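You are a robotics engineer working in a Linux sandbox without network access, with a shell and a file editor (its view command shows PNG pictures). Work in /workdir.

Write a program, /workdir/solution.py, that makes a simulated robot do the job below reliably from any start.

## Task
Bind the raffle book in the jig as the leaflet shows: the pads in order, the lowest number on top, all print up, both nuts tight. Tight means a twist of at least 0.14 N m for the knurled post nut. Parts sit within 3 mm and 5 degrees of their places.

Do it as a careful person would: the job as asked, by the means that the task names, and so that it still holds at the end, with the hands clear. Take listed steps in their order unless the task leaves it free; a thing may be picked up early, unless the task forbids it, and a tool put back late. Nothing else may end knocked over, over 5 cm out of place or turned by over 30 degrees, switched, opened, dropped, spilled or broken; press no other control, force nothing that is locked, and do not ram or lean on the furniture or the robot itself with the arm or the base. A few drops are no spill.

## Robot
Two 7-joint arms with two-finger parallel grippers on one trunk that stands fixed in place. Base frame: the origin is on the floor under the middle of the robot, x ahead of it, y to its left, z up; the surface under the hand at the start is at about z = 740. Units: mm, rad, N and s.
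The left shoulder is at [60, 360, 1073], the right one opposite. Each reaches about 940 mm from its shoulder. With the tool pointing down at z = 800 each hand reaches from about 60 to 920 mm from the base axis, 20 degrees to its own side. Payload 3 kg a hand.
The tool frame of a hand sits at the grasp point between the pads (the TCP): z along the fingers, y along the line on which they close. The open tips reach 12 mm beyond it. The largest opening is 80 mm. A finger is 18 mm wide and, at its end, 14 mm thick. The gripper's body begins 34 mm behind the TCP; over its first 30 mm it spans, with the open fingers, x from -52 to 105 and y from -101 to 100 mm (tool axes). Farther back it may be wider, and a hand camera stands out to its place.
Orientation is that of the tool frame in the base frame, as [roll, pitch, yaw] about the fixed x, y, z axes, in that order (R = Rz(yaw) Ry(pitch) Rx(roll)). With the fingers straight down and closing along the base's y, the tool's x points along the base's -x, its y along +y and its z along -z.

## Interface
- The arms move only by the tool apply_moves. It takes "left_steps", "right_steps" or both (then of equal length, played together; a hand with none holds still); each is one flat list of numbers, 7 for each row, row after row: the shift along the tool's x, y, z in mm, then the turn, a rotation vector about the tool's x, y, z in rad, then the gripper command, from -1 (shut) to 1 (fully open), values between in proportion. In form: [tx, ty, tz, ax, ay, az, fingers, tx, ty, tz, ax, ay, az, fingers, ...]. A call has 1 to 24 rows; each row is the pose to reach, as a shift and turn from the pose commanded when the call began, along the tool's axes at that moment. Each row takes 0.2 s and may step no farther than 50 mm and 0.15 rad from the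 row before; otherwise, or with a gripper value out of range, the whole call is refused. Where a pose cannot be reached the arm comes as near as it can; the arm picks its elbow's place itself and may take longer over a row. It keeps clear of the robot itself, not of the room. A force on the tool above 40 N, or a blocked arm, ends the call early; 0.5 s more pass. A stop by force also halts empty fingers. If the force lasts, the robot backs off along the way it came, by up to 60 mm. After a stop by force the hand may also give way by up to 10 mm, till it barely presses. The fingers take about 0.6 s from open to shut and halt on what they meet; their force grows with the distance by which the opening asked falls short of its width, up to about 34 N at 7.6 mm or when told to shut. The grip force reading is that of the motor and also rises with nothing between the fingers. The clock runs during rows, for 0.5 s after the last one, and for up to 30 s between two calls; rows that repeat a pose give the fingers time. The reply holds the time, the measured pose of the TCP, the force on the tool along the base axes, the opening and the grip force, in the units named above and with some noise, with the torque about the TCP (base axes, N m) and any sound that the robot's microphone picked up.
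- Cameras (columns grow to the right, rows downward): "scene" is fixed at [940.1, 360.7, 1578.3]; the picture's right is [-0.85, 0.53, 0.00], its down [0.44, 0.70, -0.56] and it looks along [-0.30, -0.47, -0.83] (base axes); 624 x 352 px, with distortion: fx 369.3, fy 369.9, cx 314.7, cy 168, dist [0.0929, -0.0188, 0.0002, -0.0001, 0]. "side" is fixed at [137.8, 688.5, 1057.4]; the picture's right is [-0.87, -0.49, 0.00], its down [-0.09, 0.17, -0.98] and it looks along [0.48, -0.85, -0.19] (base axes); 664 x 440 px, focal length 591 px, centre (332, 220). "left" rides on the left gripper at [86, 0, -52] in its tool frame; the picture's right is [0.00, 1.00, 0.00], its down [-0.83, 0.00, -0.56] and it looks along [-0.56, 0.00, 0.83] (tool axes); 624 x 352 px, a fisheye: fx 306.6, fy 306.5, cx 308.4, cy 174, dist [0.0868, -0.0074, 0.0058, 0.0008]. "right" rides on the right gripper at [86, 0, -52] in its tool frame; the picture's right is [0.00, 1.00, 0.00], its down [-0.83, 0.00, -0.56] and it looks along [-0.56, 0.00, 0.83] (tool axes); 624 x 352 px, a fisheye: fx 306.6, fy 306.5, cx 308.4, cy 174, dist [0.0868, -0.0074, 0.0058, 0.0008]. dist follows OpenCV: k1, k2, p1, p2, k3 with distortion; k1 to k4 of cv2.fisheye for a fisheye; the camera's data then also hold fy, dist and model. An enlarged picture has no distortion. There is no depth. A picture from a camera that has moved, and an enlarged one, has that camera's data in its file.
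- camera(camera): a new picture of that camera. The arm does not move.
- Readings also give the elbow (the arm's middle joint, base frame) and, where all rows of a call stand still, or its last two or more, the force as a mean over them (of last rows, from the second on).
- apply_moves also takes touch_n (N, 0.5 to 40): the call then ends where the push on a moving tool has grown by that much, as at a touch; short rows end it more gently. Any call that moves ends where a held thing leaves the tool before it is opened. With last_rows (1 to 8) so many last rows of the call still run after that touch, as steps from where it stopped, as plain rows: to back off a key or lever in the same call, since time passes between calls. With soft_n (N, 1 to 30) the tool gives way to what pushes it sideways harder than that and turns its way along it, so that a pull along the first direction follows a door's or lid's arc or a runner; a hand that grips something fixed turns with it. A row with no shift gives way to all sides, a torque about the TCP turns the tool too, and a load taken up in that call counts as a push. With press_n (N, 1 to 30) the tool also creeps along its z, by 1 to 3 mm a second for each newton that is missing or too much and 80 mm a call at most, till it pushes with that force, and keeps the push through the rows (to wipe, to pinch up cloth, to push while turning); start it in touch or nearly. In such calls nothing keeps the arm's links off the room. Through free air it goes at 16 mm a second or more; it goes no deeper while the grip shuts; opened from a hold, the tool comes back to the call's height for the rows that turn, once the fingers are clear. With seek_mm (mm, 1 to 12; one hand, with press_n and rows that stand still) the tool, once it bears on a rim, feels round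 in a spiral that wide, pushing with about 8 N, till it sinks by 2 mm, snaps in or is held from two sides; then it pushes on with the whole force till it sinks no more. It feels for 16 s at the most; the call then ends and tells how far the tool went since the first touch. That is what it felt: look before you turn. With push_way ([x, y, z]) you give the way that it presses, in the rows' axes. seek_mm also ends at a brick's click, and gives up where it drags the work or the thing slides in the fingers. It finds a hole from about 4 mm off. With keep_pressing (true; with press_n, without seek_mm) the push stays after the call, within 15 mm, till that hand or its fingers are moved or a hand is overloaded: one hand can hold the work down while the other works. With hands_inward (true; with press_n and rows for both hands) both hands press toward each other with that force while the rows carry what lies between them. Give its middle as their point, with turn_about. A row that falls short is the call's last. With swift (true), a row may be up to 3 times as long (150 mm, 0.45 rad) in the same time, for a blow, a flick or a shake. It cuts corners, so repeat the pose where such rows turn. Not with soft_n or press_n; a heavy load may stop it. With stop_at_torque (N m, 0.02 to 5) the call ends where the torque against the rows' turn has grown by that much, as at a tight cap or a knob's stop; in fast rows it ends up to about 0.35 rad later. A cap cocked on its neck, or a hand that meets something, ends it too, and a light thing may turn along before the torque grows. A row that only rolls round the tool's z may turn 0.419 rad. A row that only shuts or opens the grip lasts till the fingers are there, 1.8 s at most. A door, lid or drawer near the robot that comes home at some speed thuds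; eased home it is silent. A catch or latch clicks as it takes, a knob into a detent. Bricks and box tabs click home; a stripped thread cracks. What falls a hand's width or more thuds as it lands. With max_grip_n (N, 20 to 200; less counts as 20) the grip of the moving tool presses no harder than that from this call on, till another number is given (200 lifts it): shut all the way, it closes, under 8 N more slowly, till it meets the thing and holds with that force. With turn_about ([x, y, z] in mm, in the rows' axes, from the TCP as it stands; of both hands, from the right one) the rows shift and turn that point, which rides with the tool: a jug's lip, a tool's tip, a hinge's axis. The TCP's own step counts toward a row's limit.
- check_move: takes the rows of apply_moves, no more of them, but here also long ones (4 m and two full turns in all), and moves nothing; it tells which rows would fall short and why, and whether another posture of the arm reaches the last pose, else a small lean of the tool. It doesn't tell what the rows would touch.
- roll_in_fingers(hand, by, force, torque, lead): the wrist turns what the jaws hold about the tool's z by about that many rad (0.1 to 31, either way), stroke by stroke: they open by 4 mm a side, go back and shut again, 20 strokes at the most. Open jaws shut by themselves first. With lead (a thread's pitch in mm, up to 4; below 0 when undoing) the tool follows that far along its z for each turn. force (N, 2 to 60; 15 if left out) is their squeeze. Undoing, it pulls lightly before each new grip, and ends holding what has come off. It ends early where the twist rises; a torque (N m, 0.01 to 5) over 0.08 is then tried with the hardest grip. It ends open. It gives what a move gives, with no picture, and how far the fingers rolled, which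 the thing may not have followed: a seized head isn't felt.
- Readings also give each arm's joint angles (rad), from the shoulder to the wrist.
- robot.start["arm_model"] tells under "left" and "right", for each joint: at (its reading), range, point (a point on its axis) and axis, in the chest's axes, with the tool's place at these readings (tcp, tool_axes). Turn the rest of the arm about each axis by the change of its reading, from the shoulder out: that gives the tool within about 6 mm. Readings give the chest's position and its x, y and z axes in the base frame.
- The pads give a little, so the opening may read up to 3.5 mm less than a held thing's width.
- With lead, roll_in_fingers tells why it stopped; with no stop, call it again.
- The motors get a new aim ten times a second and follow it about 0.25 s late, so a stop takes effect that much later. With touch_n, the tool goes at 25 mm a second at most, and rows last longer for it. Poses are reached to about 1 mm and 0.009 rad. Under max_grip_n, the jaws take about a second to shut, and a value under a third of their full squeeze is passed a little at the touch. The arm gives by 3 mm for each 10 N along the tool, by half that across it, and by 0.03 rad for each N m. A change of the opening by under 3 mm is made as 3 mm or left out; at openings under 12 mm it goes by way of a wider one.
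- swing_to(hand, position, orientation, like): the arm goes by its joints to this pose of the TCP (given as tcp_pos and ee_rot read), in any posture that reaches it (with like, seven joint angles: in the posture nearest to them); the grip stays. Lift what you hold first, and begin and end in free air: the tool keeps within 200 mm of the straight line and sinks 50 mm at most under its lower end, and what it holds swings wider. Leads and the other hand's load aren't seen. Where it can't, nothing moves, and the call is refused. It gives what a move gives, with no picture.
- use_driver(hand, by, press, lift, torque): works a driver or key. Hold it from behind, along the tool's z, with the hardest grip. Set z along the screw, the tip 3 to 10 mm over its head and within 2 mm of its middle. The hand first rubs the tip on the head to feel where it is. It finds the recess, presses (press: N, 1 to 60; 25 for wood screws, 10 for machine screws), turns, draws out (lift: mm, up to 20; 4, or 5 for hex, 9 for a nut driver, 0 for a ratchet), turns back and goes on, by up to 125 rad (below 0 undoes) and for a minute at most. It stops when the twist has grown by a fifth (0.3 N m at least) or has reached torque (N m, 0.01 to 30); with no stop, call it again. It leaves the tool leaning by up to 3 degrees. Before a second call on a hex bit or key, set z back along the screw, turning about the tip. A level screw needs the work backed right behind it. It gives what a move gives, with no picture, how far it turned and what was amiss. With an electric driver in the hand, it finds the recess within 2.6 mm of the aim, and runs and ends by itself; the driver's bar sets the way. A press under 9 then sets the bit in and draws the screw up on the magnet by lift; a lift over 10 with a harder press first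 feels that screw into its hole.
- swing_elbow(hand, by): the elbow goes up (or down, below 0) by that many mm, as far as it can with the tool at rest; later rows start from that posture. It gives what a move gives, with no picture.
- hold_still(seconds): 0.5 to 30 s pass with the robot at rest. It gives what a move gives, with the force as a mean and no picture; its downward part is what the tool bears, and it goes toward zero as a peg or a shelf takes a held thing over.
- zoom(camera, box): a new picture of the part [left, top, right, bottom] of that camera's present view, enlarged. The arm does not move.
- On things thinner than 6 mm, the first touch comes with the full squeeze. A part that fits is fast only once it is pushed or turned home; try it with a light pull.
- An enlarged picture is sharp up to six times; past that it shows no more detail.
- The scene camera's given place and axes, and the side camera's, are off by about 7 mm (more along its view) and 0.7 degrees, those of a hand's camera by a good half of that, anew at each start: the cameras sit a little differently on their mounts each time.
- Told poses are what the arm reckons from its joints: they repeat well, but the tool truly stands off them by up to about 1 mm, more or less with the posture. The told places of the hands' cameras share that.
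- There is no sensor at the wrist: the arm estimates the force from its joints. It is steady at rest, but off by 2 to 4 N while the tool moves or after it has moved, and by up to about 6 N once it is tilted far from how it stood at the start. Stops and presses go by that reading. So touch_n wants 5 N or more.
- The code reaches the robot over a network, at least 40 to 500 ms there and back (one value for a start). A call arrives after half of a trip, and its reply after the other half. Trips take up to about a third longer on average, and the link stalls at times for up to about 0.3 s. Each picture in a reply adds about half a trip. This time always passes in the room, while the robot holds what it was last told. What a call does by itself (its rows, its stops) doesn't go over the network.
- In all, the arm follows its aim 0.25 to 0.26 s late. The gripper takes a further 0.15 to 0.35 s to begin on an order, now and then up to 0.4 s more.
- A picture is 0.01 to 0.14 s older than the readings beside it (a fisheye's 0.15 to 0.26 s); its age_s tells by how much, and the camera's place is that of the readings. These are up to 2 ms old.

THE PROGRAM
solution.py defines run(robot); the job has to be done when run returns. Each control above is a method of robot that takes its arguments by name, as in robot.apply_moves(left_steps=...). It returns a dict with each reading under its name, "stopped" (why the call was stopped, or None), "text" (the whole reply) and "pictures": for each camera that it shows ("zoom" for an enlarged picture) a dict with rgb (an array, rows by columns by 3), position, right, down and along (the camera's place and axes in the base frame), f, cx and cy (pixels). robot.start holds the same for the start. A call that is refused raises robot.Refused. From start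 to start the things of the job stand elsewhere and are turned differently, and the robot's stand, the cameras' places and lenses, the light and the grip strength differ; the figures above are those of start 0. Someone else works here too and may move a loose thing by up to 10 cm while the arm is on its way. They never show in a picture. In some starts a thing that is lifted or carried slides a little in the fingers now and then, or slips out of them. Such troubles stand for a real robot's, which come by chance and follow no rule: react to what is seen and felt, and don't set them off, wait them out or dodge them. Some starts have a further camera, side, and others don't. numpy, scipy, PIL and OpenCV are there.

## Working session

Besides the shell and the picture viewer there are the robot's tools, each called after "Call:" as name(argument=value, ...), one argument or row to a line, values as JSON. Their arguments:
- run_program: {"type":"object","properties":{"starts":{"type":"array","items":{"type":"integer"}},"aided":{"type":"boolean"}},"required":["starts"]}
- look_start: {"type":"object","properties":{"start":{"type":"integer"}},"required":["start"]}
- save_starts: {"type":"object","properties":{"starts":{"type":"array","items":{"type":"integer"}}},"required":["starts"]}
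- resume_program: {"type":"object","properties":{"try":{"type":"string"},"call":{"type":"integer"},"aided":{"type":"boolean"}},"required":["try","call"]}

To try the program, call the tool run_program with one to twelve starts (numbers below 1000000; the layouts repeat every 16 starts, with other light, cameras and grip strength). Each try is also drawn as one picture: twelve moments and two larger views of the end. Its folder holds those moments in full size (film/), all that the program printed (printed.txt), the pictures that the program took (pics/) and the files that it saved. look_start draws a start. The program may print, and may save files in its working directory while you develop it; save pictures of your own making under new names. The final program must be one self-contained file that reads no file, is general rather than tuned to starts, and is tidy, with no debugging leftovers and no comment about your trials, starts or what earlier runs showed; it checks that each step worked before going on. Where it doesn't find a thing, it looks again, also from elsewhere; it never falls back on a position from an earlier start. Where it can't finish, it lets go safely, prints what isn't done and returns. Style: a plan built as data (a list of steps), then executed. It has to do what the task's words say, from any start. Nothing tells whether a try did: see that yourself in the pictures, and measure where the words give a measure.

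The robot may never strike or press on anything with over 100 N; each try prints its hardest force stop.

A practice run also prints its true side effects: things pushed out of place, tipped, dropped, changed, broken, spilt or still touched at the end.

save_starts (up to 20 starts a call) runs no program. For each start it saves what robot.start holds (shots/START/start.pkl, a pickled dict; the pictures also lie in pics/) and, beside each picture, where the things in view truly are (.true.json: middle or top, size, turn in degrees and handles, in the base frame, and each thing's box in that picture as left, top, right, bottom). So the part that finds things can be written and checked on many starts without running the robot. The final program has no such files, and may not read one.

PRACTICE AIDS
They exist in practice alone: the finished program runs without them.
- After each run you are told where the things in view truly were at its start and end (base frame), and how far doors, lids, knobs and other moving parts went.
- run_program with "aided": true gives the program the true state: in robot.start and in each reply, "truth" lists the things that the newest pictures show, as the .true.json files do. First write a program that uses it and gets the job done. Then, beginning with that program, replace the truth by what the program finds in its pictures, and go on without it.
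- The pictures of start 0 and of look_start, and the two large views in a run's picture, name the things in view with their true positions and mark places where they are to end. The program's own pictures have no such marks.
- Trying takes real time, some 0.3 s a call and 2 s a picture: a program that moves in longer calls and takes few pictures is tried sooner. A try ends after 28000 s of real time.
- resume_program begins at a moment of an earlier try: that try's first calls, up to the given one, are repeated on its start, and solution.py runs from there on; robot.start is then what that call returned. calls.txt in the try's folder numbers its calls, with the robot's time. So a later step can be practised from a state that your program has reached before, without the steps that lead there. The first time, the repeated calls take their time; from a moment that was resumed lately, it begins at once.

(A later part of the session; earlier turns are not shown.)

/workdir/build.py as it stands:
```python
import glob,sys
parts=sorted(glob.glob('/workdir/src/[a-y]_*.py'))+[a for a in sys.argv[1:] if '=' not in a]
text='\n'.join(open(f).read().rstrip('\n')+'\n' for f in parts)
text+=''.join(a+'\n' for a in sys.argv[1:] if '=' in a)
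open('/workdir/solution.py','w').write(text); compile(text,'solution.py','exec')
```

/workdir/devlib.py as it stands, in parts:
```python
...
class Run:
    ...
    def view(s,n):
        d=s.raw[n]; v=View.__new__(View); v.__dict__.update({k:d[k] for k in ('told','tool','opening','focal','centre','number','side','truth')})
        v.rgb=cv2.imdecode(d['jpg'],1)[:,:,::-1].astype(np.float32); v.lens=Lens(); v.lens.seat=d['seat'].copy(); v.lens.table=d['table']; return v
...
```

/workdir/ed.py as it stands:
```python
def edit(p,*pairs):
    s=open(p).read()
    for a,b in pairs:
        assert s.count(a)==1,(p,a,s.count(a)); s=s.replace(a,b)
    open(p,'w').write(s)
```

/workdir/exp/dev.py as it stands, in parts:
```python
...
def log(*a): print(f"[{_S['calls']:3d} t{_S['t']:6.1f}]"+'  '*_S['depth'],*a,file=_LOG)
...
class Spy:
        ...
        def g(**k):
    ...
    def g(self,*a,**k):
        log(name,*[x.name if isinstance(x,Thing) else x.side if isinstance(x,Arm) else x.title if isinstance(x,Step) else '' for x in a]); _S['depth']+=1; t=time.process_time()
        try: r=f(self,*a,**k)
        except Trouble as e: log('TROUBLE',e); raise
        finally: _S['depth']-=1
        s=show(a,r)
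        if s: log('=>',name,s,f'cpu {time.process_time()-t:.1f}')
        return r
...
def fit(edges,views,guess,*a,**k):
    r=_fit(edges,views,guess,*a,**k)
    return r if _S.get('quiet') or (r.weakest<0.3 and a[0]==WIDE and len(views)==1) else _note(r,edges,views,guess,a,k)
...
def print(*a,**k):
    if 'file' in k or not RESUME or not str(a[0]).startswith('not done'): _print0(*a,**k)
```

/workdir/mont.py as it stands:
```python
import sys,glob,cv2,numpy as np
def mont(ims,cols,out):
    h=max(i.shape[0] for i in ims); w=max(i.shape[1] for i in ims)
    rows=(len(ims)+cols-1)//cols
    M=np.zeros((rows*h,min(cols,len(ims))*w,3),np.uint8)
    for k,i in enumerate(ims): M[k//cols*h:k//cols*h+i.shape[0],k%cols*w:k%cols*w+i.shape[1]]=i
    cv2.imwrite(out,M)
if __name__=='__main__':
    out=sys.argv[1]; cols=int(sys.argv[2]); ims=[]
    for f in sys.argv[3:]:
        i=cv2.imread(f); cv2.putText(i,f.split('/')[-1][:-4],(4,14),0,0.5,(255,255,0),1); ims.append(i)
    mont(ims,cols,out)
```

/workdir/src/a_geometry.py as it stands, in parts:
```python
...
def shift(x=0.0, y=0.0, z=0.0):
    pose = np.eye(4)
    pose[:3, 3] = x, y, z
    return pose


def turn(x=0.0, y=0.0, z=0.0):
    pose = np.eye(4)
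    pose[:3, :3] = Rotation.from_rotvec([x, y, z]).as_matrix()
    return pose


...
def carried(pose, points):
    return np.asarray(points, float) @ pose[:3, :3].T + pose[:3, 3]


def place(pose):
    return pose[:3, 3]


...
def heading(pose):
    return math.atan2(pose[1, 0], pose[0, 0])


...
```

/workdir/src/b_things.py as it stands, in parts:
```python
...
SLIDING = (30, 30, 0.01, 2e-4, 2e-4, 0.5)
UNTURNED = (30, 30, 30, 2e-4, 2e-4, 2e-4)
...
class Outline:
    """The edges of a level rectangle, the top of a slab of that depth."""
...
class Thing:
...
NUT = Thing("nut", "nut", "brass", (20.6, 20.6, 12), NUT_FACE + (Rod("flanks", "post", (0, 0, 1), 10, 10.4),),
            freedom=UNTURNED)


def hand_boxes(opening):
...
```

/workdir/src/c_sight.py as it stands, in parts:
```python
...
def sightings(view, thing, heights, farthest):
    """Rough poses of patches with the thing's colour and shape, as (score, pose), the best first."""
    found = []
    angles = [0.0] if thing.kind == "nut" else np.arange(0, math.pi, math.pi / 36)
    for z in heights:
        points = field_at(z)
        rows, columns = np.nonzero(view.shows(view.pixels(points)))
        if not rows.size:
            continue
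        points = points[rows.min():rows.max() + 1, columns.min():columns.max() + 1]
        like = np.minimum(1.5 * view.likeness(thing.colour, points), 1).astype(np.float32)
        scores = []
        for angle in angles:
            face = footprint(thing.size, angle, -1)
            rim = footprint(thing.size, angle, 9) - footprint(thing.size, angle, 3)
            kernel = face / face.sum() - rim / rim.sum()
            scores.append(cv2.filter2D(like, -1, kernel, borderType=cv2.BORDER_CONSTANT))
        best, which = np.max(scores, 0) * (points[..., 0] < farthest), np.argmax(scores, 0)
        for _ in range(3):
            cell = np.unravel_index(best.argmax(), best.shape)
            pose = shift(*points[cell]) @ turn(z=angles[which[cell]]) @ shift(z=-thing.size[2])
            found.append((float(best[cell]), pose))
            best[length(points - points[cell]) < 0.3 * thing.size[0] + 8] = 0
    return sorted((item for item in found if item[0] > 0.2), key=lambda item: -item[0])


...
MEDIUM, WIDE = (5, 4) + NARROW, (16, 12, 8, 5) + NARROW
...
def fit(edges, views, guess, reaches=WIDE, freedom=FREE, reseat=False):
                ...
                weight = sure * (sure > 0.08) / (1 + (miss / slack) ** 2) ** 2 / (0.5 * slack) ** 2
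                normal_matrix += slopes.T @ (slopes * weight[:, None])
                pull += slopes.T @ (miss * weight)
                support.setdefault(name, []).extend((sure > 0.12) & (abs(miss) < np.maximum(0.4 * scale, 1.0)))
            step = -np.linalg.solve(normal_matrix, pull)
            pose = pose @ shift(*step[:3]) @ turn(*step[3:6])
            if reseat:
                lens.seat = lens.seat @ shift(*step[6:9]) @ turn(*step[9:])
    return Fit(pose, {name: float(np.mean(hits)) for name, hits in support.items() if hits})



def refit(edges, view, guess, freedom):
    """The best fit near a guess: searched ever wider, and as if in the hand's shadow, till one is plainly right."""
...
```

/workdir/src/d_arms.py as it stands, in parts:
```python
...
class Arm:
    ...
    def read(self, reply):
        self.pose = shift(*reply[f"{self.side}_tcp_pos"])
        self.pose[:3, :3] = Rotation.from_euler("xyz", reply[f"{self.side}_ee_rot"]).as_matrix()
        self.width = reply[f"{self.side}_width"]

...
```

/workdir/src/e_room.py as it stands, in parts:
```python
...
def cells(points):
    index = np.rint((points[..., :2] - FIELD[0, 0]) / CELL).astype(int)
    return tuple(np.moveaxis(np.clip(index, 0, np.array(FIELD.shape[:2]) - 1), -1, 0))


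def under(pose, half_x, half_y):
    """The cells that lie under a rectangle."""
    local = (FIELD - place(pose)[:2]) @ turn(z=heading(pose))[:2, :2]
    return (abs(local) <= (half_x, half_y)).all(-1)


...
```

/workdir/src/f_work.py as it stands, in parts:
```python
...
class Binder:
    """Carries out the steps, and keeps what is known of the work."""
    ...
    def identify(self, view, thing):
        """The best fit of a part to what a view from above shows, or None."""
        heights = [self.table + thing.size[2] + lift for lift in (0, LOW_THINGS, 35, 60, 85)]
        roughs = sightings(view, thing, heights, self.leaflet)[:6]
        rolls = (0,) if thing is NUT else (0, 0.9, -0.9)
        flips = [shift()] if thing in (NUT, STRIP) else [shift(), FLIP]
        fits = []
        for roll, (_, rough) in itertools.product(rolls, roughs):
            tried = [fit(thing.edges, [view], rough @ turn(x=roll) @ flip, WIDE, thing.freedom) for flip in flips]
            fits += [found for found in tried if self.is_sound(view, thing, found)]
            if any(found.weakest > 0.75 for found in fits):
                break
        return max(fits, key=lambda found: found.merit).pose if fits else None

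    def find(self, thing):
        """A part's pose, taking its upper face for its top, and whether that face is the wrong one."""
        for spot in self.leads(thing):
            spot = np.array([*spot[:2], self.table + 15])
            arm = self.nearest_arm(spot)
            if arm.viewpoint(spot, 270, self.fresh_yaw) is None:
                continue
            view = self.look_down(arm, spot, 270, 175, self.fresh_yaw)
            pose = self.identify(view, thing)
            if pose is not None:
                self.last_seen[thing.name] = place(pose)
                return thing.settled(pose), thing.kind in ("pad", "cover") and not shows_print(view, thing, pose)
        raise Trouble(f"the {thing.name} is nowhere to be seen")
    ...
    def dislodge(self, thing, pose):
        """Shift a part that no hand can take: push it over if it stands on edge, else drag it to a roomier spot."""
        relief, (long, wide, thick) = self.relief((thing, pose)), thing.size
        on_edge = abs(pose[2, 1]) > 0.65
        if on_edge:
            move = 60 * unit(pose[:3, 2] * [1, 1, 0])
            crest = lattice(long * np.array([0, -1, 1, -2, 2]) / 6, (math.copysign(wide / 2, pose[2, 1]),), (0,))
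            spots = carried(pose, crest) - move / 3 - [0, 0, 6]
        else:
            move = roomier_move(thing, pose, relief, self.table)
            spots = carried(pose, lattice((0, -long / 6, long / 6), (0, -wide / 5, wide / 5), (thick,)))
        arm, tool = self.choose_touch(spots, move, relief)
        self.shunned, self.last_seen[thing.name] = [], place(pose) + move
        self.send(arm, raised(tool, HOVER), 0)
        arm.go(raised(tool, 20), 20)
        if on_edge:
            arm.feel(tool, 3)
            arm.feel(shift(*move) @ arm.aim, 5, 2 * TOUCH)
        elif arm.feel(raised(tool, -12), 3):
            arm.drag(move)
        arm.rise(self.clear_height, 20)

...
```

```bash
cd /workdir && cat > t30.py <<'E'
from devlib import *
import sys,re
T=Thing("nut","edge","post",(20.6,12,16),(Outline("outline","post",(0,0,14),(10.3,6),0),),freedom=SLIDING)
def sights(run):
    R=Run(run); lines=open(f'runs/{run}/log.txt').read().split('\n')
    ns=set()
    for l in lines:
        m=re.search(r'fit#(\d+) v(\d+) brass',l)
        if m:
            f=R.fits[int(m[1])]
            if f['args'][0]==WIDE: ns.add(int(m[2]))
    for n in sorted(ns):
        v=R.view(n); s=sightings(v,T,[740+16],900)
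        out=[]
        for sc,p in s:
            f=fit(T.edges,[v],p,MEDIUM,SLIDING); g=fit(NUT.edges,[v],shift(*place(p)),WIDE,UNTURNED)
            out.append(f"{sc:.2f} {place(p)[:2].round()} {math.degrees(heading(p)):.0f} rect {f.weakest:.2f} up {g.weakest:.2f}")
        print(run,n,' | '.join(out))
for r in sys.argv[1:]: sights(r)
E
python t30.py 029_start109 021_start100 021_start101 021_start102 021_start103 021_start104 021_start105
```

```text
029_start109 2 0.83 [744. -36.] 85 rect 0.36 up 0.64 | 0.82 [ 822. -152.] 15 rect 0.36 up 0.71 | 0.45 [ 832. -316.] 95 rect 0.50 up 0.00
029_start109 5 0.86 [742. -36.] 65 rect 0.54 up 0.71 | 0.45 [ 832. -316.] 95 rect 0.41 up 0.00 | 0.41 [776.  32.] 35 rect 0.93 up 0.36
029_start109 7 0.68 [596. -86.] 95 rect 0.39 up 0.06 | 0.58 [ 456. -116.] 160 rect 0.39 up 1.00 | 0.53 [612. -80.] 125 rect 0.36 up 0.79
029_start109 9 0.60 [ 454. -114.] 85 rect 0.36 up 1.00 | 0.60 [478. -72.] 70 rect 0.43 up 1.00 | 0.46 [670. -72.] 175 rect 0.32 up 0.17
029_start109 11 0.65 [ 456. -156.] 95 rect 0.36 up 1.00 | 0.59 [ 454. -118.] 85 rect 0.36 up 1.00 | 0.50 [600. -68.] 85 rect 0.32 up 0.07
029_start109 13 0.98 [534. -60.] 90 rect 0.86 up 0.25 | 0.54 [ 450. -114.] 160 rect 0.50 up 1.00 | 0.48 [596. -54.] 95 rect 0.29 up 0.00
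029_start109 15 0.96 [534. -62.] 95 rect 0.54 up 0.31 | 0.57 [ 478. -162.] 160 rect 0.50 up 1.00 | 0.44 [ 502. -342.] 95 rect 0.25 up 0.12
029_start109 17 0.98 [534. -58.] 90 rect 0.79 up 0.31 | 0.82 [448. -66.] 160 rect 0.46 up 1.00 | 0.56 [600. -56.] 85 rect 0.21 up 0.00
029_start109 19 0.97 [534. -60.] 100 rect 0.75 up 0.42 | 0.62 [470. -84.] 160 rect 0.50 up 1.00 | 0.45 [666. -62.] 20 rect 0.35 up 0.21
029_start109 21 0.97 [534. -60.] 90 rect 0.75 up 0.50 | 0.69 [442. -56.] 20 rect 0.50 up 1.00 | 0.56 [600. -78.] 95 rect 0.25 up 0.00
029_start109 23 0.97 [534. -62.] 95 rect 0.57 up 0.21 | 0.84 [ 458. -174.] 70 rect 0.50 up 1.00 | 0.51 [598. -50.] 110 rect 0.64 up 0.12
029_start109 25 0.98 [534. -60.] 90 rect 0.75 up 0.47 | 0.79 [468. -94.] 70 rect 0.50 up 1.00 | 0.46 [596. -54.] 95 rect 0.36 up 0.00
029_start109 27 0.95 [534. -60.] 100 rect 0.82 up 0.42 | 0.58 [484. -70.] 70 rect 0.50 up 1.00 | 0.46 [666. -72.] 5 rect 0.29 up 0.06
029_start109 29 0.94 [534. -60.] 100 rect 0.68 up 0.44 | 0.49 [ 486. -112.] 110 rect 0.39 up 1.00 | 0.40 [ 496. -302.] 5 rect 0.50 up 0.00
029_start109 31 0.99 [534. -64.] 85 rect 0.50 up 0.12 | 0.73 [ 490. -140.] 70 rect 0.50 up 1.00 | 0.46 [ 664. -174.] 20 rect 0.21 up 0.12
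029_start109 33 0.98 [534. -62.] 85 rect 0.68 up 0.14 | 0.77 [ 472. -150.] 110 rect 0.50 up 1.00 | 0.47 [598. -54.] 95 rect 0.29 up 0.05
029_start109 35 0.96 [536. -60.] 90 rect 0.89 up 0.42 | 0.58 [482. -86.] 110 rect 0.50 up 1.00 | 0.46 [ 718. -110.] 160 rect 0.62 up 0.00
029_start109 37 0.98 [532. -62.] 85 rect 0.75 up 0.29 | 0.80 [ 468. -140.] 20 rect 0.50 up 1.00 | 0.45 [ 692. -164.] 125 rect 0.26 up 0.11
029_start109 39 0.97 [534. -62.] 95 rect 0.79 up 0.36 | 0.66 [ 472. -130.] 110 rect 0.46 up 1.00 | 0.44 [ 698. -166.] 135 rect 1.00 up 0.06
029_start109 41 0.92 [534. -60.] 105 rect 0.96 up 0.38 | 0.47 [492. -98.] 160 rect 0.50 up 1.00 | 0.43 [ 498. -300.] 20 rect 0.61 up 0.00
029_start109 43 0.98 [534. -58.] 85 rect 0.93 up 0.42 | 0.67 [444. -34.] 145 rect 0.39 up 1.00 | 0.46 [664. -74.] 175 rect 0.29 up 0.12
029_start109 45 0.97 [534. -62.] 85 rect 0.68 up 0.38 | 0.57 [458. -74.] 110 rect 0.46 up 1.00 | 0.43 [ 698. -164.] 125 rect 0.28 up 0.11
021_start100 77 0.88 [748.   6.] 160 rect 0.50 up 0.71 | 0.83 [862. -52.] 95 rect 0.54 up 0.64 | 0.43 [ 644. -114.] 90 rect 0.36 up 0.06
021_start100 79 0.81 [750.   0.] 65 rect 0.32 up 1.00 | 0.26 [746. -14.] 75 rect 0.29 up 1.00
021_start100 85 0.82 [862. -52.] 145 rect 0.54 up 0.86 | 0.62 [ 676. -104.] 20 rect 0.29 up 0.20 | 0.58 [ 682. -122.] 5 rect 0.25 up 0.56
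021_start100 86 0.87 [866. -54.] 175 rect 0.32 up 1.00
021_start100 88 0.89 [ 500. -120.] 20 rect 0.43 up 1.00 | 0.49 [ 682. -138.] 90 rect 0.43 up 0.00 | 0.43 [ 648. -154.] 95 rect 0.43 up 0.00
021_start100 90 0.87 [ 500. -124.] 70 rect 0.32 up 1.00 | 0.26 [ 496. -138.] 80 rect 0.29 up 1.00
021_start101 89 0.87 [540.   8.] 90 rect 0.43 up 1.00 | 0.85 [654. 100.] 175 rect 0.43 up 0.57 | 0.81 [608. -74.] 90 rect 0.61 up 0.06
021_start101 90 0.71 [534.   8.] 110 rect 0.36 up 0.12 | 0.32 [520.   4.] 10 rect 0.14 up 0.00 | 0.32 [552.  32.] 0 rect 0.28 up 0.00
021_start101 91 0.86 [654.  98.] 175 rect 0.39 up 0.57 | 0.85 [608. -76.] 90 rect 0.54 up 0.23 | 0.80 [540.   6.] 90 rect 0.36 up 1.00
021_start101 92 0.71 [534.   6.] 110 rect 0.29 up 0.00 | 0.34 [520.  10.] 170 rect 0.29 up 0.00 | 0.29 [584. -28.] 90 rect 0.35 up 0.00
021_start101 93 0.86 [654.  98.] 175 rect 0.39 up 0.57 | 0.78 [608. -76.] 90 rect 0.61 up 0.00 | 0.77 [542.   6.] 85 rect 0.50 up 1.00
021_start101 94 0.69 [534.   6.] 125 rect 0.43 up 0.19 | 0.35 [520.  10.] 170 rect 0.43 up 0.00 | 0.31 [552.  30.] 175 rect 0.25 up 0.00
021_start101 95 0.85 [654.  98.] 175 rect 0.43 up 0.57 | 0.81 [540.   8.] 90 rect 0.50 up 1.00 | 0.80 [608. -76.] 90 rect 0.61 up 0.28
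021_start101 96 0.69 [532.   6.] 110 rect 0.32 up 0.00 | 0.30 [552.  30.] 175 rect 0.25 up 0.00 | 0.27 [584. -28.] 90 rect 0.30 up 0.00
021_start101 97 0.85 [654.  98.] 175 rect 0.39 up 0.57 | 0.85 [608. -76.] 90 rect 0.61 up 0.00 | 0.84 [540.   8.] 90 rect 0.50 up 1.00
021_start101 98 0.72 [534.   6.] 110 rect 0.29 up 0.00 | 0.31 [520.  10.] 170 rect 0.32 up 0.00 | 0.28 [584. -28.] 85 rect 0.30 up 0.00
021_start101 99 0.86 [654. 100.] 0 rect 0.46 up 0.57 | 0.84 [608. -76.] 90 rect 0.57 up 0.00 | 0.80 [540.   8.] 90 rect 0.46 up 1.00
021_start101 100 0.70 [534.   6.] 110 rect 0.36 up 0.00 | 0.31 [520.  10.] 170 rect 0.32 up 0.00 | 0.29 [552.  30.] 175 rect 0.25 up 0.00
021_start101 101 0.85 [654.  98.] 175 rect 0.39 up 0.57 | 0.73 [542.   6.] 70 rect 0.43 up 1.00 | 0.73 [608. -76.] 90 rect 0.61 up 0.00
021_start101 102 0.71 [534.   8.] 125 rect 0.39 up 0.31 | 0.33 [520.   4.] 10 rect 0.25 up 0.03 | 0.32 [584. -28.] 90 rect 0.33 up 0.00
021_start101 103 0.85 [654.  98.] 175 rect 0.43 up 0.64 | 0.80 [540.   6.] 90 rect 0.43 up 1.00 | 0.78 [608. -76.] 90 rect 0.61 up 0.19
021_start101 104 0.70 [534.   6.] 110 rect 0.32 up 0.00 | 0.31 [520.  10.] 170 rect 0.25 up 0.00 | 0.29 [552.  32.] 175 rect 0.30 up 0.00
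021_start101 105 0.87 [608. -76.] 90 rect 0.57 up 0.19 | 0.87 [540.   8.] 95 rect 0.46 up 1.00 | 0.86 [654. 100.] 0 rect 0.50 up 0.57
021_start101 106 0.69 [534.   6.] 125 rect 0.43 up 0.31 | 0.35 [520.  10.] 170 rect 0.21 up 0.03 | 0.32 [552.  30.] 45 rect 0.38 up 0.00
021_start101 107 0.86 [654. 100.] 0 rect 0.43 up 0.57 | 0.85 [608. -76.] 90 rect 0.61 up 0.00 | 0.79 [542.   8.] 110 rect 0.46 up 1.00
021_start101 108 0.67 [530.   6.] 100 rect 0.29 up 0.69 | 0.34 [552.  32.] 0 rect 0.28 up 0.00 | 0.34 [582. -26.] 85 rect 0.30 up 0.00
021_start102 81 0.91 [ 572. -270.] 110 rect 0.46 up 1.00 | 0.75 [ 664. -198.] 90 rect 0.61 up 0.19 | 0.66 [ 664. -162.] 90 rect 0.43 up 0.23
021_start102 83 0.81 [ 570. -272.] 20 rect 0.32 up 1.00 | 0.27 [ 604. -268.] 85 rect 0.54 up 0.00 | 0.27 [ 556. -276.] 10 rect 0.18 up 0.06
021_start102 89 0.72 [ 662. -198.] 90 rect 0.61 up 0.17 | 0.63 [ 662. -164.] 90 rect 0.46 up 0.25 | 0.43 [ 560. -452.] 100 rect 0.45 up 0.00
021_start102 90 0.90 [688. -14.] 20 rect 0.50 up 1.00 | 0.69 [ 692. -152.] 45 rect 0.18 up 0.12 | 0.67 [ 680. -142.] 70 rect 0.29 up 0.12
021_start102 92 0.84 [690. -18.] 110 rect 0.32 up 1.00 | 0.21 [694. -32.] 105 rect 0.25 up 1.00
021_start103 77 0.88 [ 706. -208.] 20 rect 0.36 up 1.00 | 0.36 [ 576. -144.] 90 rect 0.57 up 0.19 | 0.36 [ 754. -318.] 85 rect 0.29 up 0.00
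021_start103 79 0.82 [ 704. -208.] 20 rect 0.32 up 1.00 | 0.26 [ 690. -212.] 15 rect 0.18 up 1.00
021_start103 83 0.71 [620. -64.] 60 rect 0.32 up 1.00 | 0.66 [634. -68.] 85 rect 0.29 up 1.00 | 0.51 [ 492. -200.] 115 rect 0.47 up 0.00
021_start103 88 0.73 [ 482. -212.] 70 rect 0.50 up 1.00 | 0.55 [ 624. -150.] 90 rect 0.61 up 0.12 | 0.50 [ 624. -116.] 90 rect 0.36 up 0.25
021_start103 90 0.84 [ 480. -214.] 70 rect 0.29 up 1.00 | 0.29 [ 472. -226.] 60 rect 0.18 up 0.06
021_start104 80 0.89 [594.  76.] 135 rect 0.46 up 1.00 | 0.87 [684.  46.] 160 rect 0.46 up 0.93 | 0.64 [ 600. -124.] 90 rect 0.43 up 0.23
021_start104 82 0.72 [592.  80.] 95 rect 0.32 up 1.00 | 0.33 [576.  38.] 20 rect 0.52 up 0.00
021_start104 88 0.88 [684.  46.] 160 rect 0.50 up 0.93 | 0.76 [630. -48.] 70 rect 0.39 up 0.00 | 0.67 [644. -52.] 85 rect 0.46 up 0.19
021_start104 90 0.64 [686.  52.] 10 rect 0.43 up 1.00 | 0.33 [652.  24.] 95 rect 0.50 up 0.00 | 0.20 [648.  38.] 10 rect 0.57 up 0.00
021_start105 74 0.88 [ 484. -152.] 135 rect 0.43 up 1.00 | 0.51 [ 622. -160.] 90 rect 0.61 up 0.00 | 0.44 [ 622. -126.] 90 rect 0.36 up 0.00
021_start105 76 0.63 [ 474. -158.] 85 rect 0.36 up 0.00 | 0.32 [ 486. -150.] 125 rect 0.25 up 1.00
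021_start105 82 0.52 [ 622. -160.] 90 rect 0.61 up 0.00 | 0.45 [ 622. -126.] 90 rect 0.43 up 0.14 | 0.43 [ 422. -388.] 105 rect 0.41 up 0.00
021_start105 83 0.87 [686. -16.] 60 rect 0.39 up 1.00 | 0.74 [614. -78.] 95 rect 0.39 up 0.38 | 0.63 [628. -82.] 55 rect 0.29 up 0.38
021_start105 85 0.72 [690.  -8.] 45 rect 0.32 up 1.00 | 0.33 [654. -20.] 85 rect 0.50 up 0.00 | 0.30 [654. -36.] 100 rect 0.25 up 0.00
```

```bash
cd /workdir && cp -r src src_old3 && python - <<'E'
from ed import edit
edit('src/b_things.py',
('''            freedom=UNTURNED)
''','''            freedom=UNTURNED)
NUT_ON_EDGE = Thing("nut", "nut", "post", (20.6, 12, 16), ())
'''))
edit('src/c_sight.py',
('''angles = [0.0] if thing.kind == "nut" else''','''angles = [0.0] if thing is NUT else'''),
('''if hits})



def refit''','''if hits})


def refit'''))
edit('src/f_work.py',
('''            if any(found.weakest > 0.75 for found in fits):
                break
        return max(fits, key=lambda found: found.merit).pose if fits else None
''','''            if any(found.weakest > 0.75 for found in fits):
                break
        poses = [found.pose for found in sorted(fits, key=lambda found: -found.merit)]
        if thing is NUT and all(found.weakest < 0.55 for found in fits):
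            poses = self.nuts_on_edge(view) + poses
        return poses[0] if poses else None

    def nuts_on_edge(self, view):
        """The poses of nuts that stand on their knurl beside the jig, each with its top turned away from it."""
        poses = []
        for score, patch in sightings(view, NUT_ON_EDGE, [self.table + NUT_ON_EDGE.size[2]], self.leaflet):
            if score > 0.88 and not under(self.jig, 104, 50)[cells(place(patch))]:
                side = math.copysign(1, patch[:3, 1] @ (place(self.jig) - place(patch)))
                poses.append(patch @ shift(0, side * NUT.size[2] / 2, NUT.size[0] / 2) @ turn(x=side * math.pi / 2))
        return poses
'''),
('''            spots = carried(pose, crest) - move / 3 - [0, 0, 6]''','''            spots = carried(pose, crest) - move / 3 - [0, 0, min(6.0, wide / 5)]'''),
)
E
python build.py exp/dev.py 'RESUME=("021_start109",10)' && echo ok
```

```text
ok
```

Call:
resume_program(
  try="029_start109",
  call=358,
)

```text
start 109: the program ran to its end; ended at 929 s after 243 calls; force stops 0; side effects: none; picture: runs/030_start109/film.png
truly, at the start (base frame, mm): back board with posts middle [457.0, 145.0, 788.0], turned 121.0 degrees; orange ticket pad middle [628.0, -343.0, 756.0], turned -83.0 degrees; blue ticket pad middle [670.0, 129.0, 756.0], turned -112.0 degrees; green ticket pad middle [541.0, -351.0, 756.0], turned -83.0 degrees; pink ticket pad middle [589.0, 159.0, 756.0], turned -108.0 degrees; yellow ticket pad middle [714.0, -334.0, 756.0], turned -86.0 degrees; white ticket pad middle [752.0, 100.0, 756.0], turned -109.0 degrees; lettered cover board middle [801.0, -326.0, 754.0], turned -84.0 degrees; clamp strip middle [730.0, -144.0, 754.0], turned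 -108.0 degrees; knurled post nut middle [825.0, -150.0, 746.0], turned -31.0 degrees; knurled post nut middle [743.0, -30.0, 746.0], turned -114.0 degrees; strip rest middle [730.0, -144.0, 746.0], turned -108.0 degrees; pad rest middle [670.0, -339.0, 746.0], turned -84.0 degrees; pad rest middle [629.0, 144.0, 746.0], turned -110.0 degrees
truly, at the end (base frame, mm): back board with posts middle [605.0, -120.0, 789.0], turned -90.0 degrees; orange ticket pad middle [605.0, -121.0, 760.0], turned -90.0 degrees; blue ticket pad middle [606.0, -120.0, 767.0], turned -91.0 degrees; green ticket pad middle [605.0, -120.0, 775.0], turned -91.0 degrees; pink ticket pad middle [605.0, -120.0, 783.0], turned -91.0 degrees; yellow ticket pad middle [604.0, -121.0, 791.0], turned -90.0 degrees; white ticket pad middle [605.0, -120.0, 799.0], turned -91.0 degrees; lettered cover board middle [605.0, -120.0, 805.0], turned -90.0 degrees; clamp strip middle [622.0, -121.0, 810.0], turned -90.0 degrees; knurled post nut middle [623.0, -71.0, 818.0], turned -150.0 degrees; knurled post nut middle [622.0, -171.0, 818.0], turned 125.0 degrees; pad rest middle [670.0, -339.0, 746.0], turned -84.0 degrees
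```

```bash
cd /workdir && cat lg.py; grep -v '  \. ' runs/030_start109/log.txt | cut -c1-190; grep -A16 dislodge runs/030_start109/log.txt | cut -c1-200 | head -40
```

```text
import sys,re
# lg.py run level from to : level 0 headlines, 1 +fits, 2 +guarded moves, 3 all
run=sys.argv[1]; lev=int(sys.argv[2]); lo=int(sys.argv[3]) if len(sys.argv)>3 else 0; hi=int(sys.argv[4]) if len(sys.argv)>4 else 99999
for l in open(f'/workdir/runs/{run}/log.txt'):
    m=re.match(r'\[ *(\d+) t *([\d.]+)\] *(.*)',l)
    if not m: print(l.rstrip()); continue
    n=int(m[1]); s=m[3].strip()
    if not lo<=n<=hi: continue
    s=re.sub(r'\((left|right) hand\): the force on the tool changed by as much as was asked.*?(T \[|$)',r'TOUCH \2',s); s=s.replace('; the commanded pose is now the measured one','').replace("{'touch_n': 6.0}",'~')
    s=re.sub(r' +',' ',s).replace('[ ','[').replace("'",''); s=re.sub(r' cpu [\d.]+','',s); s=re.sub(r'(?<=\]) T \[.*\]$','',s) if '~' in s else s
    if s.startswith('. '): k=3 if re.search(r'w [\d.]+ *$',s) and '~' not in s and '{' not in s else (2 if 'stopped' not in s and 'sound' not in s.lower() else 1)
    elif s.startswith('fit#'): k=1
    elif s.startswith(('====','TROUBLE','=> choose','=> confirm','=> free','=> calib','truth','DROP')): k=0
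    elif s.startswith('=>'): k=1
    else: k=3 if s.startswith(('find','regard','aim_point','choose','confirm','inspect','free_spot','bring')) else 1
    if '~' in s: s=re.sub(r' T \[.*\]$','',s)
    if k<=lev: print(n,s[:230])
[  0 t   0.0] ==== STEP 10 put a nut on the left post leaflet 882.0 table 739.8432651284495
[  0 t   0.0] bring put a nut on the left post 
[  0 t   0.0]   find nut
[  7 t 560.5]     fit#1 v2 brass [ 453.15 -116.85  738.83] yaw -0.00 n [0. 0.] {'outline': 1.0, 'holes': 1.0, 'flanks': 1.0}
[  7 t 560.5]   => find [ 453.15 -116.85  738.83] yaw -0.00 n [0. 0.] cpu 0.5
[  7 t 560.5]   choose_grasp put a nut on the left post 
[  7 t 560.5]   => choose_grasp right [-0.  -0.  13.5] lean [ 0. -0.  0.] yaw 75 cost 0.0 open 34.6 cpu 0.1
[  7 t 560.5]   aim_point right put a nut on the left post  
[ 10 t 565.0]     fit#2 v3 wood [ 604.8  -119.92  752.15] yaw -90.38 n [0.03 0.07] {'outline': 0.45, 'screws': 0.23}
[ 10 t 565.0]     fit#3 v3 post [ 604.99 -120.8   752.15] yaw -90.38 n [0.03 0.07] {'posts': 1.0, 'tips': 1.0}
[ 10 t 565.0]   => aim_point [622.87 -70.84 817.08] yaw -0.38 n [0.03 0.07] cpu 0.1
[ 10 t 565.0]   take right nut  
[ 14 t 569.6]     fit#4 v4 brass [ 452.94 -116.52  739.97] yaw -0.00 n [0. 0.] {'outline': 1.0, 'holes': 1.0, 'flanks': 1.0}
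[ 21 t 579.9]   regard_load
[ 22 t 579.9]     fit#5 v5 brass [622.95 -70.68 839.43] yaw -105.31 n [ 0.15 -0.16] {'outline': 0.88, 'holes': 1.0}
[ 22 t 579.9]   => regard_load [ 0.22  0.02 13.57] lean [-0.13 -0.06 -0.  ] yaw 75.09 cpu 0.1
[ 22 t 579.9]   set_on_post put a nut on the left post 
[ 24 t 584.3]     regard_load
[ 25 t 584.3]       fit#6 v6 brass [622.96 -70.48 817.09] yaw -105.42 n [ 0.03 -0.12] {'outline': 0.9, 'holes': 1.0}
[ 25 t 584.3]     => regard_load [ 0.24  0.01 13.31] lean [-0.13 -0.06 -0.  ] yaw 75.09 cpu 0.1
[ 27 t 587.0]   confirm right put a nut on the left post 
[ 27 t 587.0]     inspect right put a nut on the left post 
[ 30 t 589.5]       fit#7 v7 wood [ 604.87 -119.8   752.12] yaw -90.34 n [0.03 0.07] {'outline': 0.45, 'screws': 0.17}
[ 30 t 589.5]       fit#8 v7 brass [622.95 -70.17 816.9 ] yaw -90.34 n [0.03 0.07] {'outline': 0.97, 'holes': 1.0, 'flanks': 1.0}
[ 30 t 589.5]     => inspect [ 0.35  0.25 -0.14] yaw 0.00 n [-0.  0.] cpu 0.1
[ 30 t 589.5]   => confirm True cpu 0.1
[ 30 t 589.5] ==== STEP 11 tighten the left nut leaflet 882.0 table 739.8432651284495
[ 30 t 589.5] tighten tighten the left nut
[ 30 t 589.5]   inspect right tighten the left nut 
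[ 32 t 590.6]     fit#9 v8 wood [ 604.98 -119.96  752.63] yaw -90.34 n [0.03 0.07] {'outline': 0.47, 'screws': 0.29}
[ 32 t 590.6]     fit#10 v8 brass [623.06 -70.33 817.36] yaw -90.34 n [0.03 0.07] {'outline': 0.95, 'holes': 1.0, 'flanks': 1.0}
[ 32 t 590.6]   => inspect [0.34 0.25 3.8 ] yaw 0.00 n [-0.  0.] cpu 0.1
[104 t 714.2]   inspect right tighten the left nut 
[107 t 716.9]     fit#11 v9 wood [ 604.8  -120.24  751.98] yaw -90.30 n [0.04 0.07] {'outline': 0.59, 'screws': 0.45}
[107 t 716.9]     fit#12 v9 brass [623.33 -70.53 812.22] yaw -90.30 n [0.03 0.07] {'outline': 0.95, 'holes': 0.81, 'flanks': 1.0}
[107 t 716.9]   => inspect [ 0.27  0.73 -0.68] yaw 0.00 n [-0. -0.] cpu 0.1
[107 t 716.9] ==== STEP 12 put a nut on the right post leaflet 882.0 table 739.8432651284495
[107 t 716.9] bring put a nut on the right post 
[107 t 716.9]   find nut
[111 t 724.5]     fit#13 v10 brass [622.58 -70.79 812.12] yaw 0.00 n [0. 0.] {'outline': 0.9, 'holes': 0.62, 'flanks': 1.0}
[111 t 724.5]     fit#14 v10 brass [622.59 -70.79 812.1 ] yaw 0.00 n [0. 0.] {'outline': 0.9, 'holes': 0.62, 'flanks': 1.0}
[111 t 724.5]     fit#15 v10 brass [622.6  -70.79 812.09] yaw 0.00 n [0. 0.] {'outline': 0.9, 'holes': 0.62, 'flanks': 1.0}
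[111 t 724.5]     fit#16 v10 brass [622.56 -70.79 812.15] yaw 0.00 n [0. 0.] {'outline': 0.9, 'holes': 0.62, 'flanks': 1.0}
[111 t 724.5]     fit#17 v10 brass [622.61 -70.79 812.08] yaw 0.00 n [0. 0.] {'outline': 0.9, 'holes': 0.62, 'flanks': 1.0}
[111 t 724.5]     fit#18 v10 brass [476.72 -73.12 738.43] yaw -0.00 n [0. 0.] {'outline': 1.0, 'holes': 1.0}
[111 t 724.5]   => find [476.72 -73.12 738.43] yaw -0.00 n [0. 0.] cpu 0.5
[111 t 724.5]   choose_grasp put a nut on the right post 
[111 t 724.5]   => choose_grasp right [-0.  -0.  13.5] lean [ 0. -0.  0.] yaw 30 cost 0.0 open 34.6 cpu 0.1
[111 t 724.5]   aim_point right put a nut on the right post  
[114 t 729.4]     fit#19 v11 wood [ 605.38 -120.29  752.18] yaw -90.32 n [0.04 0.07] {'outline': 0.74, 'screws': 0.58}
[114 t 729.4]     fit#20 v11 post [ 604.73 -120.53  752.18] yaw -90.32 n [0.04 0.07] {'posts': 1.0, 'tips': 1.0}
[114 t 729.4]   => aim_point [ 622.   -170.55  817.23] yaw 44.68 n [0.04 0.07] cpu 0.1
[114 t 729.4]   take right nut  
[118 t 734.1]     fit#21 v12 brass [476.75 -73.5  739.59] yaw 0.00 n [0. 0.] {'outline': 1.0, 'holes': 1.0, 'flanks': 1.0}
[125 t 744.7]   regard_load
[126 t 744.7]     fit#22 v13 brass [ 621.23 -170.64  840.06] yaw -105.77 n [-0.02 -0.05] {'outline': 0.85, 'holes': 1.0}
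[126 t 744.7]   => regard_load [-0.12 -0.37 13.44] lean [ 0.14 -0.05  0.  ] yaw 29.89 cpu 0.0
[126 t 744.7]   set_on_post put a nut on the right post 
[128 t 749.2]     regard_load
[129 t 749.2]       fit#23 v14 brass [ 621.87 -170.5   816.8 ] yaw -105.31 n [ 0.1  -0.08] {'outline': 0.85, 'holes': 1.0}
[129 t 749.2]     => regard_load [-0.06 -0.49 14.  ] lean [ 0.14 -0.06  0.  ] yaw 29.89 cpu 0.0
[131 t 751.8]   confirm right put a nut on the right post 
[131 t 751.8]     inspect right put a nut on the right post 
[134 t 754.3]       fit#24 v15 wood [ 605.32 -120.18  752.23] yaw -90.29 n [0.03 0.07] {'outline': 0.75, 'screws': 0.55}
[134 t 754.3]       fit#25 v15 brass [ 621.87 -171.09  817.44] yaw -90.29 n [0.03 0.07] {'outline': 0.93, 'holes': 1.0, 'flanks': 1.0}
[134 t 754.3]     => inspect [ 0.9  -0.74  0.17] yaw -0.00 n [-0.  0.] cpu 0.1
[134 t 754.3]   => confirm True cpu 0.1
[134 t 754.3] ==== STEP 13 tighten the right nut leaflet 882.0 table 739.8432651284495
[134 t 754.3] tighten tighten the right nut
[134 t 754.3]   inspect right tighten the right nut 
[138 t 757.5]     fit#26 v16 wood [ 605.39 -120.16  752.41] yaw -90.31 n [0.04 0.06] {'outline': 0.62, 'screws': 0.72}
[138 t 757.5]     fit#27 v16 brass [ 621.85 -170.98  817.48] yaw -90.31 n [0.04 0.07] {'outline': 0.95, 'holes': 1.0, 'flanks': 1.0}
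[138 t 757.5]   => inspect [ 0.8  -0.8   4.02] yaw -0.00 n [-0.  0.] cpu 0.1
[214 t 883.1]   inspect right tighten the right nut 
[217 t 885.7]     fit#28 v17 wood [ 605.35 -120.46  752.81] yaw -90.26 n [0.03 0.06] {'outline': 0.59, 'screws': 0.53}
[217 t 885.7]     fit#29 v17 brass [ 622.24 -170.81  812.09] yaw -90.26 n [0.03 0.06] {'outline': 0.97, 'holes': 0.81, 'flanks': 1.0}
[217 t 885.7]   => inspect [ 0.34 -0.41 -1.77] yaw 0.00 n [-0. -0.] cpu 0.1
[217 t 885.7] ==== STEP 14 make sure that the left nut is still tight leaflet 882.0 table 739.8432651284495
[217 t 885.7] tighten make sure that the left nut is still tight
[217 t 885.7]   inspect right make sure that the left nut is still tight 
[221 t 890.3]     fit#30 v18 wood [ 604.82 -119.89  752.41] yaw -90.40 n [0.03 0.07] {'outline': 0.47, 'screws': 0.23}
[221 t 890.3]     fit#31 v18 brass [622.74 -70.64 811.99] yaw -90.40 n [0.03 0.07] {'outline': 0.95, 'holes': 0.56, 'flanks': 0.93}
[221 t 890.3]   => inspect [ 0.7   0.05 -1.35] yaw 0.00 n [-0. -0.] cpu 0.3
[237 t 919.0]   inspect right make sure that the left nut is still tight 
[240 t 921.8]     fit#32 v19 wood [ 604.87 -120.01  752.01] yaw -90.29 n [0.04 0.07] {'outline': 0.59, 'screws': 0.45}
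[240 t 921.8]     fit#33 v19 brass [623.4  -70.45 812.23] yaw -90.29 n [0.04 0.07] {'outline': 0.95, 'holes': 0.81, 'flanks': 0.93}
[240 t 921.8]   => inspect [ 0.42  0.75 -0.71] yaw 0.00 n [ 0. -0.] cpu 0.1
[240 t 921.8] let_go 
```

```bash
cd /workdir && wc -l runs/029_start109/calls.txt; tail -n 5 runs/029_start109/calls.txt | cut -c1-160
```

```text
665 runs/029_start109/calls.txt
661 943.5 s apply_moves
662 945.5 s hold_still
663 946.7 s apply_moves
664 946.8 s camera
665 946.8 s camera
```

Call:
resume_program(
  try="029_start109",
  call=663,
)

```text
start 109: the program ran to its end; ended at 1346 s after 252 calls; force stops 0; side effects: none; picture: runs/031_start109/film.png
truly, at the start (base frame, mm): back board with posts middle [457.0, 145.0, 788.0], turned 121.0 degrees; orange ticket pad middle [628.0, -343.0, 756.0], turned -83.0 degrees; blue ticket pad middle [670.0, 129.0, 756.0], turned -112.0 degrees; green ticket pad middle [541.0, -351.0, 756.0], turned -83.0 degrees; pink ticket pad middle [589.0, 159.0, 756.0], turned -108.0 degrees; yellow ticket pad middle [714.0, -334.0, 756.0], turned -86.0 degrees; white ticket pad middle [752.0, 100.0, 756.0], turned -109.0 degrees; lettered cover board middle [801.0, -326.0, 754.0], turned -84.0 degrees; clamp strip middle [730.0, -144.0, 754.0], turned -108.0 degrees; knurled post nut middle [825.0, -150.0, 746.0], turned -31.0 degrees; knurled post nut middle [743.0, -30.0, 746.0], turned -114.0 degrees; strip rest middle [730.0, -144.0, 746.0], turned -108.0 degrees; pad rest middle [670.0, -339.0, 746.0], turned -84.0 degrees; pad rest middle [629.0, 144.0, 746.0], turned -110.0 degrees
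truly, at the end (base frame, mm): back board with posts middle [605.0, -121.0, 789.0], turned -90.0 degrees; orange ticket pad middle [605.0, -121.0, 760.0], turned -91.0 degrees; blue ticket pad middle [605.0, -120.0, 767.0], turned -90.0 degrees; green ticket pad middle [605.0, -120.0, 775.0], turned -91.0 degrees; pink ticket pad middle [605.0, -120.0, 783.0], turned -91.0 degrees; yellow ticket pad middle [604.0, -121.0, 791.0], turned -90.0 degrees; white ticket pad middle [605.0, -120.0, 799.0], turned -91.0 degrees; lettered cover board middle [605.0, -120.0, 805.0], turned -90.0 degrees; clamp strip middle [622.0, -121.0, 810.0], turned -90.0 degrees; knurled post nut middle [623.0, -71.0, 818.0], turned -102.0 degrees; knurled post nut middle [622.0, -171.0, 818.0], turned 35.0 degrees; pad rest middle [670.0, -339.0, 746.0], turned -84.0 degrees
```

```bash
cd /workdir && python lg.py 031_start109 1 | cut -c1-190 | sed -n 1,200p | grep -n -A32 "STEP 12"; grep -A14 dislodge runs/031_start109/log.txt | cut -c1-200 | head -40
```

```text
31:108 ==== STEP 12 put a nut on the right post leaflet 882.0 table 739.8432651284495
32-112 fit#17 v10 brass [538.18 -53.84 724.42] yaw 0.00 n [-0. 0.] {outline: 0.47, holes: 0.44, flanks: 0.43}
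33-112 fit#18 v10 brass [538.2 -53.78 724.28] yaw 0.00 n [-0. 0.] {outline: 0.47, holes: 0.44, flanks: 0.43}
34-112 fit#19 v10 brass [536.14 -59.21 738.33] yaw -0.00 n [-0. 0.] {outline: 0.38, holes: 0.44, flanks: 0.5}
35-112 fit#20 v10 brass [535.93 -59.68 739.53] yaw -0.00 n [-0. 0.] {outline: 0.42, holes: 0.44, flanks: 0.5}
36-112 => find [540. -62. 750.14] yaw 90.00 n [-57.3 0. ]
37-112 => choose_grasp None
38-112 dislodge nut
39-112 => choose_touch right [557.03 -62. 767.95] lean [0. -14.32 0. ] move [-60. 0. 0.]
40-120 fit#21 v11 brass [513.5 -60.38 738.61] yaw -0.00 n [-0. -0.] {outline: 1.0, holes: 1.0, flanks: 1.0}
41-120 => find [513.5 -60.38 738.61] yaw -0.00 n [0. 0.]
42-120 => choose_grasp right [-0. 0. 13.5] lean [0. -0. 0.] yaw 0 cost 0.0 open 34.6
43-123 fit#22 v12 wood [605.21 -119.88 752.62] yaw -90.35 n [0.03 0.07] {outline: 0.62, screws: 0.69}
44-123 fit#23 v12 post [604.45 -120.13 752.62] yaw -90.35 n [0.03 0.07] {posts: 1.0, tips: 1.0}
45-123 => aim_point [621.68 -170.16 817.67] yaw 44.65 n [0.03 0.07]
46-123 take right nut
47-127 fit#24 v13 brass [512.93 -59.17 740.3 ] yaw 0.00 n [0. -0.] {outline: 1.0, holes: 1.0, flanks: 1.0}
48-135 fit#25 v14 brass [621.64 -170.41 839.49] yaw -135.68 n [-0.21 -0.03] {outline: 0.82, holes: 1.0}
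49-135 => regard_load [-0.33 -0.21 13.31] lean [0.09 -0. 0. ] yaw 0.09
50-135 set_on_post put a nut on the right post
51-138 fit#26 v15 brass [621.59 -170.45 817. ] yaw -135.28 n [0.08 0.08] {outline: 0.82, holes: 1.0}
52-138 => regard_load [-0.33 -0.19 13.5 ] lean [0.09 -0. 0. ] yaw 0.09
53-143 fit#27 v16 wood [605.31 -120. 752.44] yaw -90.33 n [0.03 0.07] {outline: 0.62, screws: 0.66}
54-143 fit#28 v16 brass [621.7 -170.38 817.26] yaw -90.33 n [0.03 0.07] {outline: 0.97, holes: 1.0, flanks: 0.93}
55-143 => inspect [0.36 -0.86 -0.23] yaw -0.00 n [-0. 0.]
56-143 => confirm True
57-143 ==== STEP 13 tighten the right nut leaflet 882.0 table 739.8432651284495
58-143 tighten tighten the right nut
59-147 fit#29 v17 wood [605.23 -120.17 752.28] yaw -90.34 n [0.03 0.07] {outline: 0.61, screws: 0.67}
60-147 fit#30 v17 brass [621.65 -170.89 817.26] yaw -90.34 n [0.03 0.07] {outline: 0.97, holes: 1.0, flanks: 1.0}
61-147 => inspect [0.69 -0.83 3.93] yaw 0.00 n [-0. -0.]
62-226 fit#31 v18 wood [605.49 -120.39 752.81] yaw -90.27 n [0.03 0.06] {outline: 0.6, screws: 0.59}
63-226 fit#32 v18 brass [622.26 -170.76 811.92] yaw -90.27 n [0.03 0.06] {outline: 0.97, holes: 0.75, flanks: 0.93}
[112 t1124.2]   dislodge nut 
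[112 t1124.2]     choose_touch   
[112 t1124.2]     => choose_touch right [557.03 -62.   767.95] lean [  0.   -14.32   0.  ] move [-60.   0.   0.] cpu 0.4
[113 t1129.2]      . appl r 14  [556.6, -62.3, 870.9] F [-0.6, 0.0, 1.3] w 0.0 
[114 t1130.4]      . appl r 3  [556.8, -61.9, 818.0] F [-1.1, 0.6, 0.6] w 0.0 
[115 t1131.5]      . appl r 3  [557.2, -62.1, 787.5] F [0.1, 0.0, 1.6] w 0.0 
[116 t1133.5]      . appl r 7 {'touch_n': 6.0} [556.9, -61.8, 767.5] F [0.2, -0.7, 1.9] w 0.0  T [-0.02, -0.05, 0.19]
[117 t1136.5]      . appl r 12 {'touch_n': 12.0} [496.8, -62.8, 768.3] F [1.3, 1.1, 0.4] w 0.0  T [-0.01, 0.01, 0.05]
[118 t1138.4]      . appl r 7  [497.1, -62.1, 871.1] F [-0.3, 0.2, -0.7] w 0.0 
[118 t1138.4] bring put a nut on the right post 
[118 t1138.4]   find nut
[119 t1142.0]      . appl r 15  [513.8, -37.7, 933.7] F [0.8, 0.1, -2.3] w 79.5 
[120 t1142.0]     fit#21 v11 brass [513.5  -60.38 738.61] yaw -0.00 n [-0. -0.] {'outline': 1.0, 'holes': 1.0, 'flanks': 1.0}
[120 t1142.0]   => find [513.5  -60.38 738.61] yaw -0.00 n [0. 0.] cpu 0.2
[120 t1142.0]   choose_grasp put a nut on the right post 
```

```bash
cd /workdir && cat > exp/otherway.py <<'E'
_noe=Binder.nuts_on_edge
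Binder.nuts_on_edge=lambda self,view:[p@shift(z=12)@turn(y=math.pi) for p in _noe(self,view)]
E
python build.py exp/dev.py exp/otherway.py 'RESUME=("021_start109",12)' 'STOP_AFTER=13' && echo ok; grep -n "s " runs/031_start109/calls.txt | sed -n '768,773p'
```

```text
ok
768:768 1113.7 s apply_moves
769:769 1114.6 s apply_moves
770:770 1116.2 s apply_moves
771:771 1116.2 s zoom
772:772 1117.6 s apply_moves
773:773 1122.6 s apply_moves
```

```bash
cd /workdir && grep "STEP 12" runs/031_start109/log.txt; python - <<'E'
import re
p='/workdir/exp/otherway.py'
E
python build.py exp/dev.py exp/otherway.py 'RESUME=("031_start109",12)' 'STOP_AFTER=13'
```

```text
[108 t1116.2] ==== STEP 12 put a nut on the right post leaflet 882.0 table 739.8432651284495
```

Call:
resume_program(
  try="031_start109",
  call=771,
  aided=true,
)

```text
start 109: the program ran to its end; ended at 1506 s after 193 calls; force stops 0; side effects: none; picture: runs/032_start109/film.png
truly, at the start (base frame, mm): back board with posts middle [457.0, 145.0, 788.0], turned 121.0 degrees; orange ticket pad middle [628.0, -343.0, 756.0], turned -83.0 degrees; blue ticket pad middle [670.0, 129.0, 756.0], turned -112.0 degrees; green ticket pad middle [541.0, -351.0, 756.0], turned -83.0 degrees; pink ticket pad middle [589.0, 159.0, 756.0], turned -108.0 degrees; yellow ticket pad middle [714.0, -334.0, 756.0], turned -86.0 degrees; white ticket pad middle [752.0, 100.0, 756.0], turned -109.0 degrees; lettered cover board middle [801.0, -326.0, 754.0], turned -84.0 degrees; clamp strip middle [730.0, -144.0, 754.0], turned -108.0 degrees; knurled post nut middle [825.0, -150.0, 746.0], turned -31.0 degrees; knurled post nut middle [743.0, -30.0, 746.0], turned -114.0 degrees;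 strip rest middle [730.0, -144.0, 746.0], turned -108.0 degrees; pad rest middle [670.0, -339.0, 746.0], turned -84.0 degrees; pad rest middle [629.0, 144.0, 746.0], turned -110.0 degrees
truly, at the end (base frame, mm): back board with posts middle [605.0, -120.0, 789.0], turned -90.0 degrees; orange ticket pad middle [605.0, -121.0, 760.0], turned -91.0 degrees; blue ticket pad middle [605.0, -120.0, 768.0], turned -90.0 degrees; green ticket pad middle [605.0, -120.0, 776.0], turned -91.0 degrees; pink ticket pad middle [605.0, -120.0, 784.0], turned -90.0 degrees; yellow ticket pad middle [604.0, -120.0, 792.0], turned -90.0 degrees; white ticket pad middle [605.0, -120.0, 800.0], turned -90.0 degrees; lettered cover board middle [605.0, -120.0, 805.0], turned -90.0 degrees; clamp strip middle [622.0, -120.0, 810.0], turned -90.0 degrees; knurled post nut middle [623.0, -70.0, 818.0], turned -102.0 degrees; knurled post nut middle [547.0, -57.0, 751.0], turned 36.0 degrees; pad rest middle [670.0, -339.0, 746.0], turned -84.0 degrees
put a nut on the right post: no hand can get at the part
put a nut on the right post: the nut no longer lies where it was seen
put a nut on the right post: no hand can get at the part
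put a nut on the right post: no hand can get at the part
put a nut on the right post: no hand can get at the part
put a nut on the right post: no hand can get at the part
put a nut on the right post: no hand can get at the part
put a nut on the right post: no hand can get at the part
put a nut on the right post: no hand can get at the part
put a nut on the right post: no hand can get at the part
put a nut on the right post: no hand can get at the part
put a nut on the right post: no hand can get at the part
put a nut on the right post: no hand can get at the part
put a nut on the right post: no hand can get at the part
```

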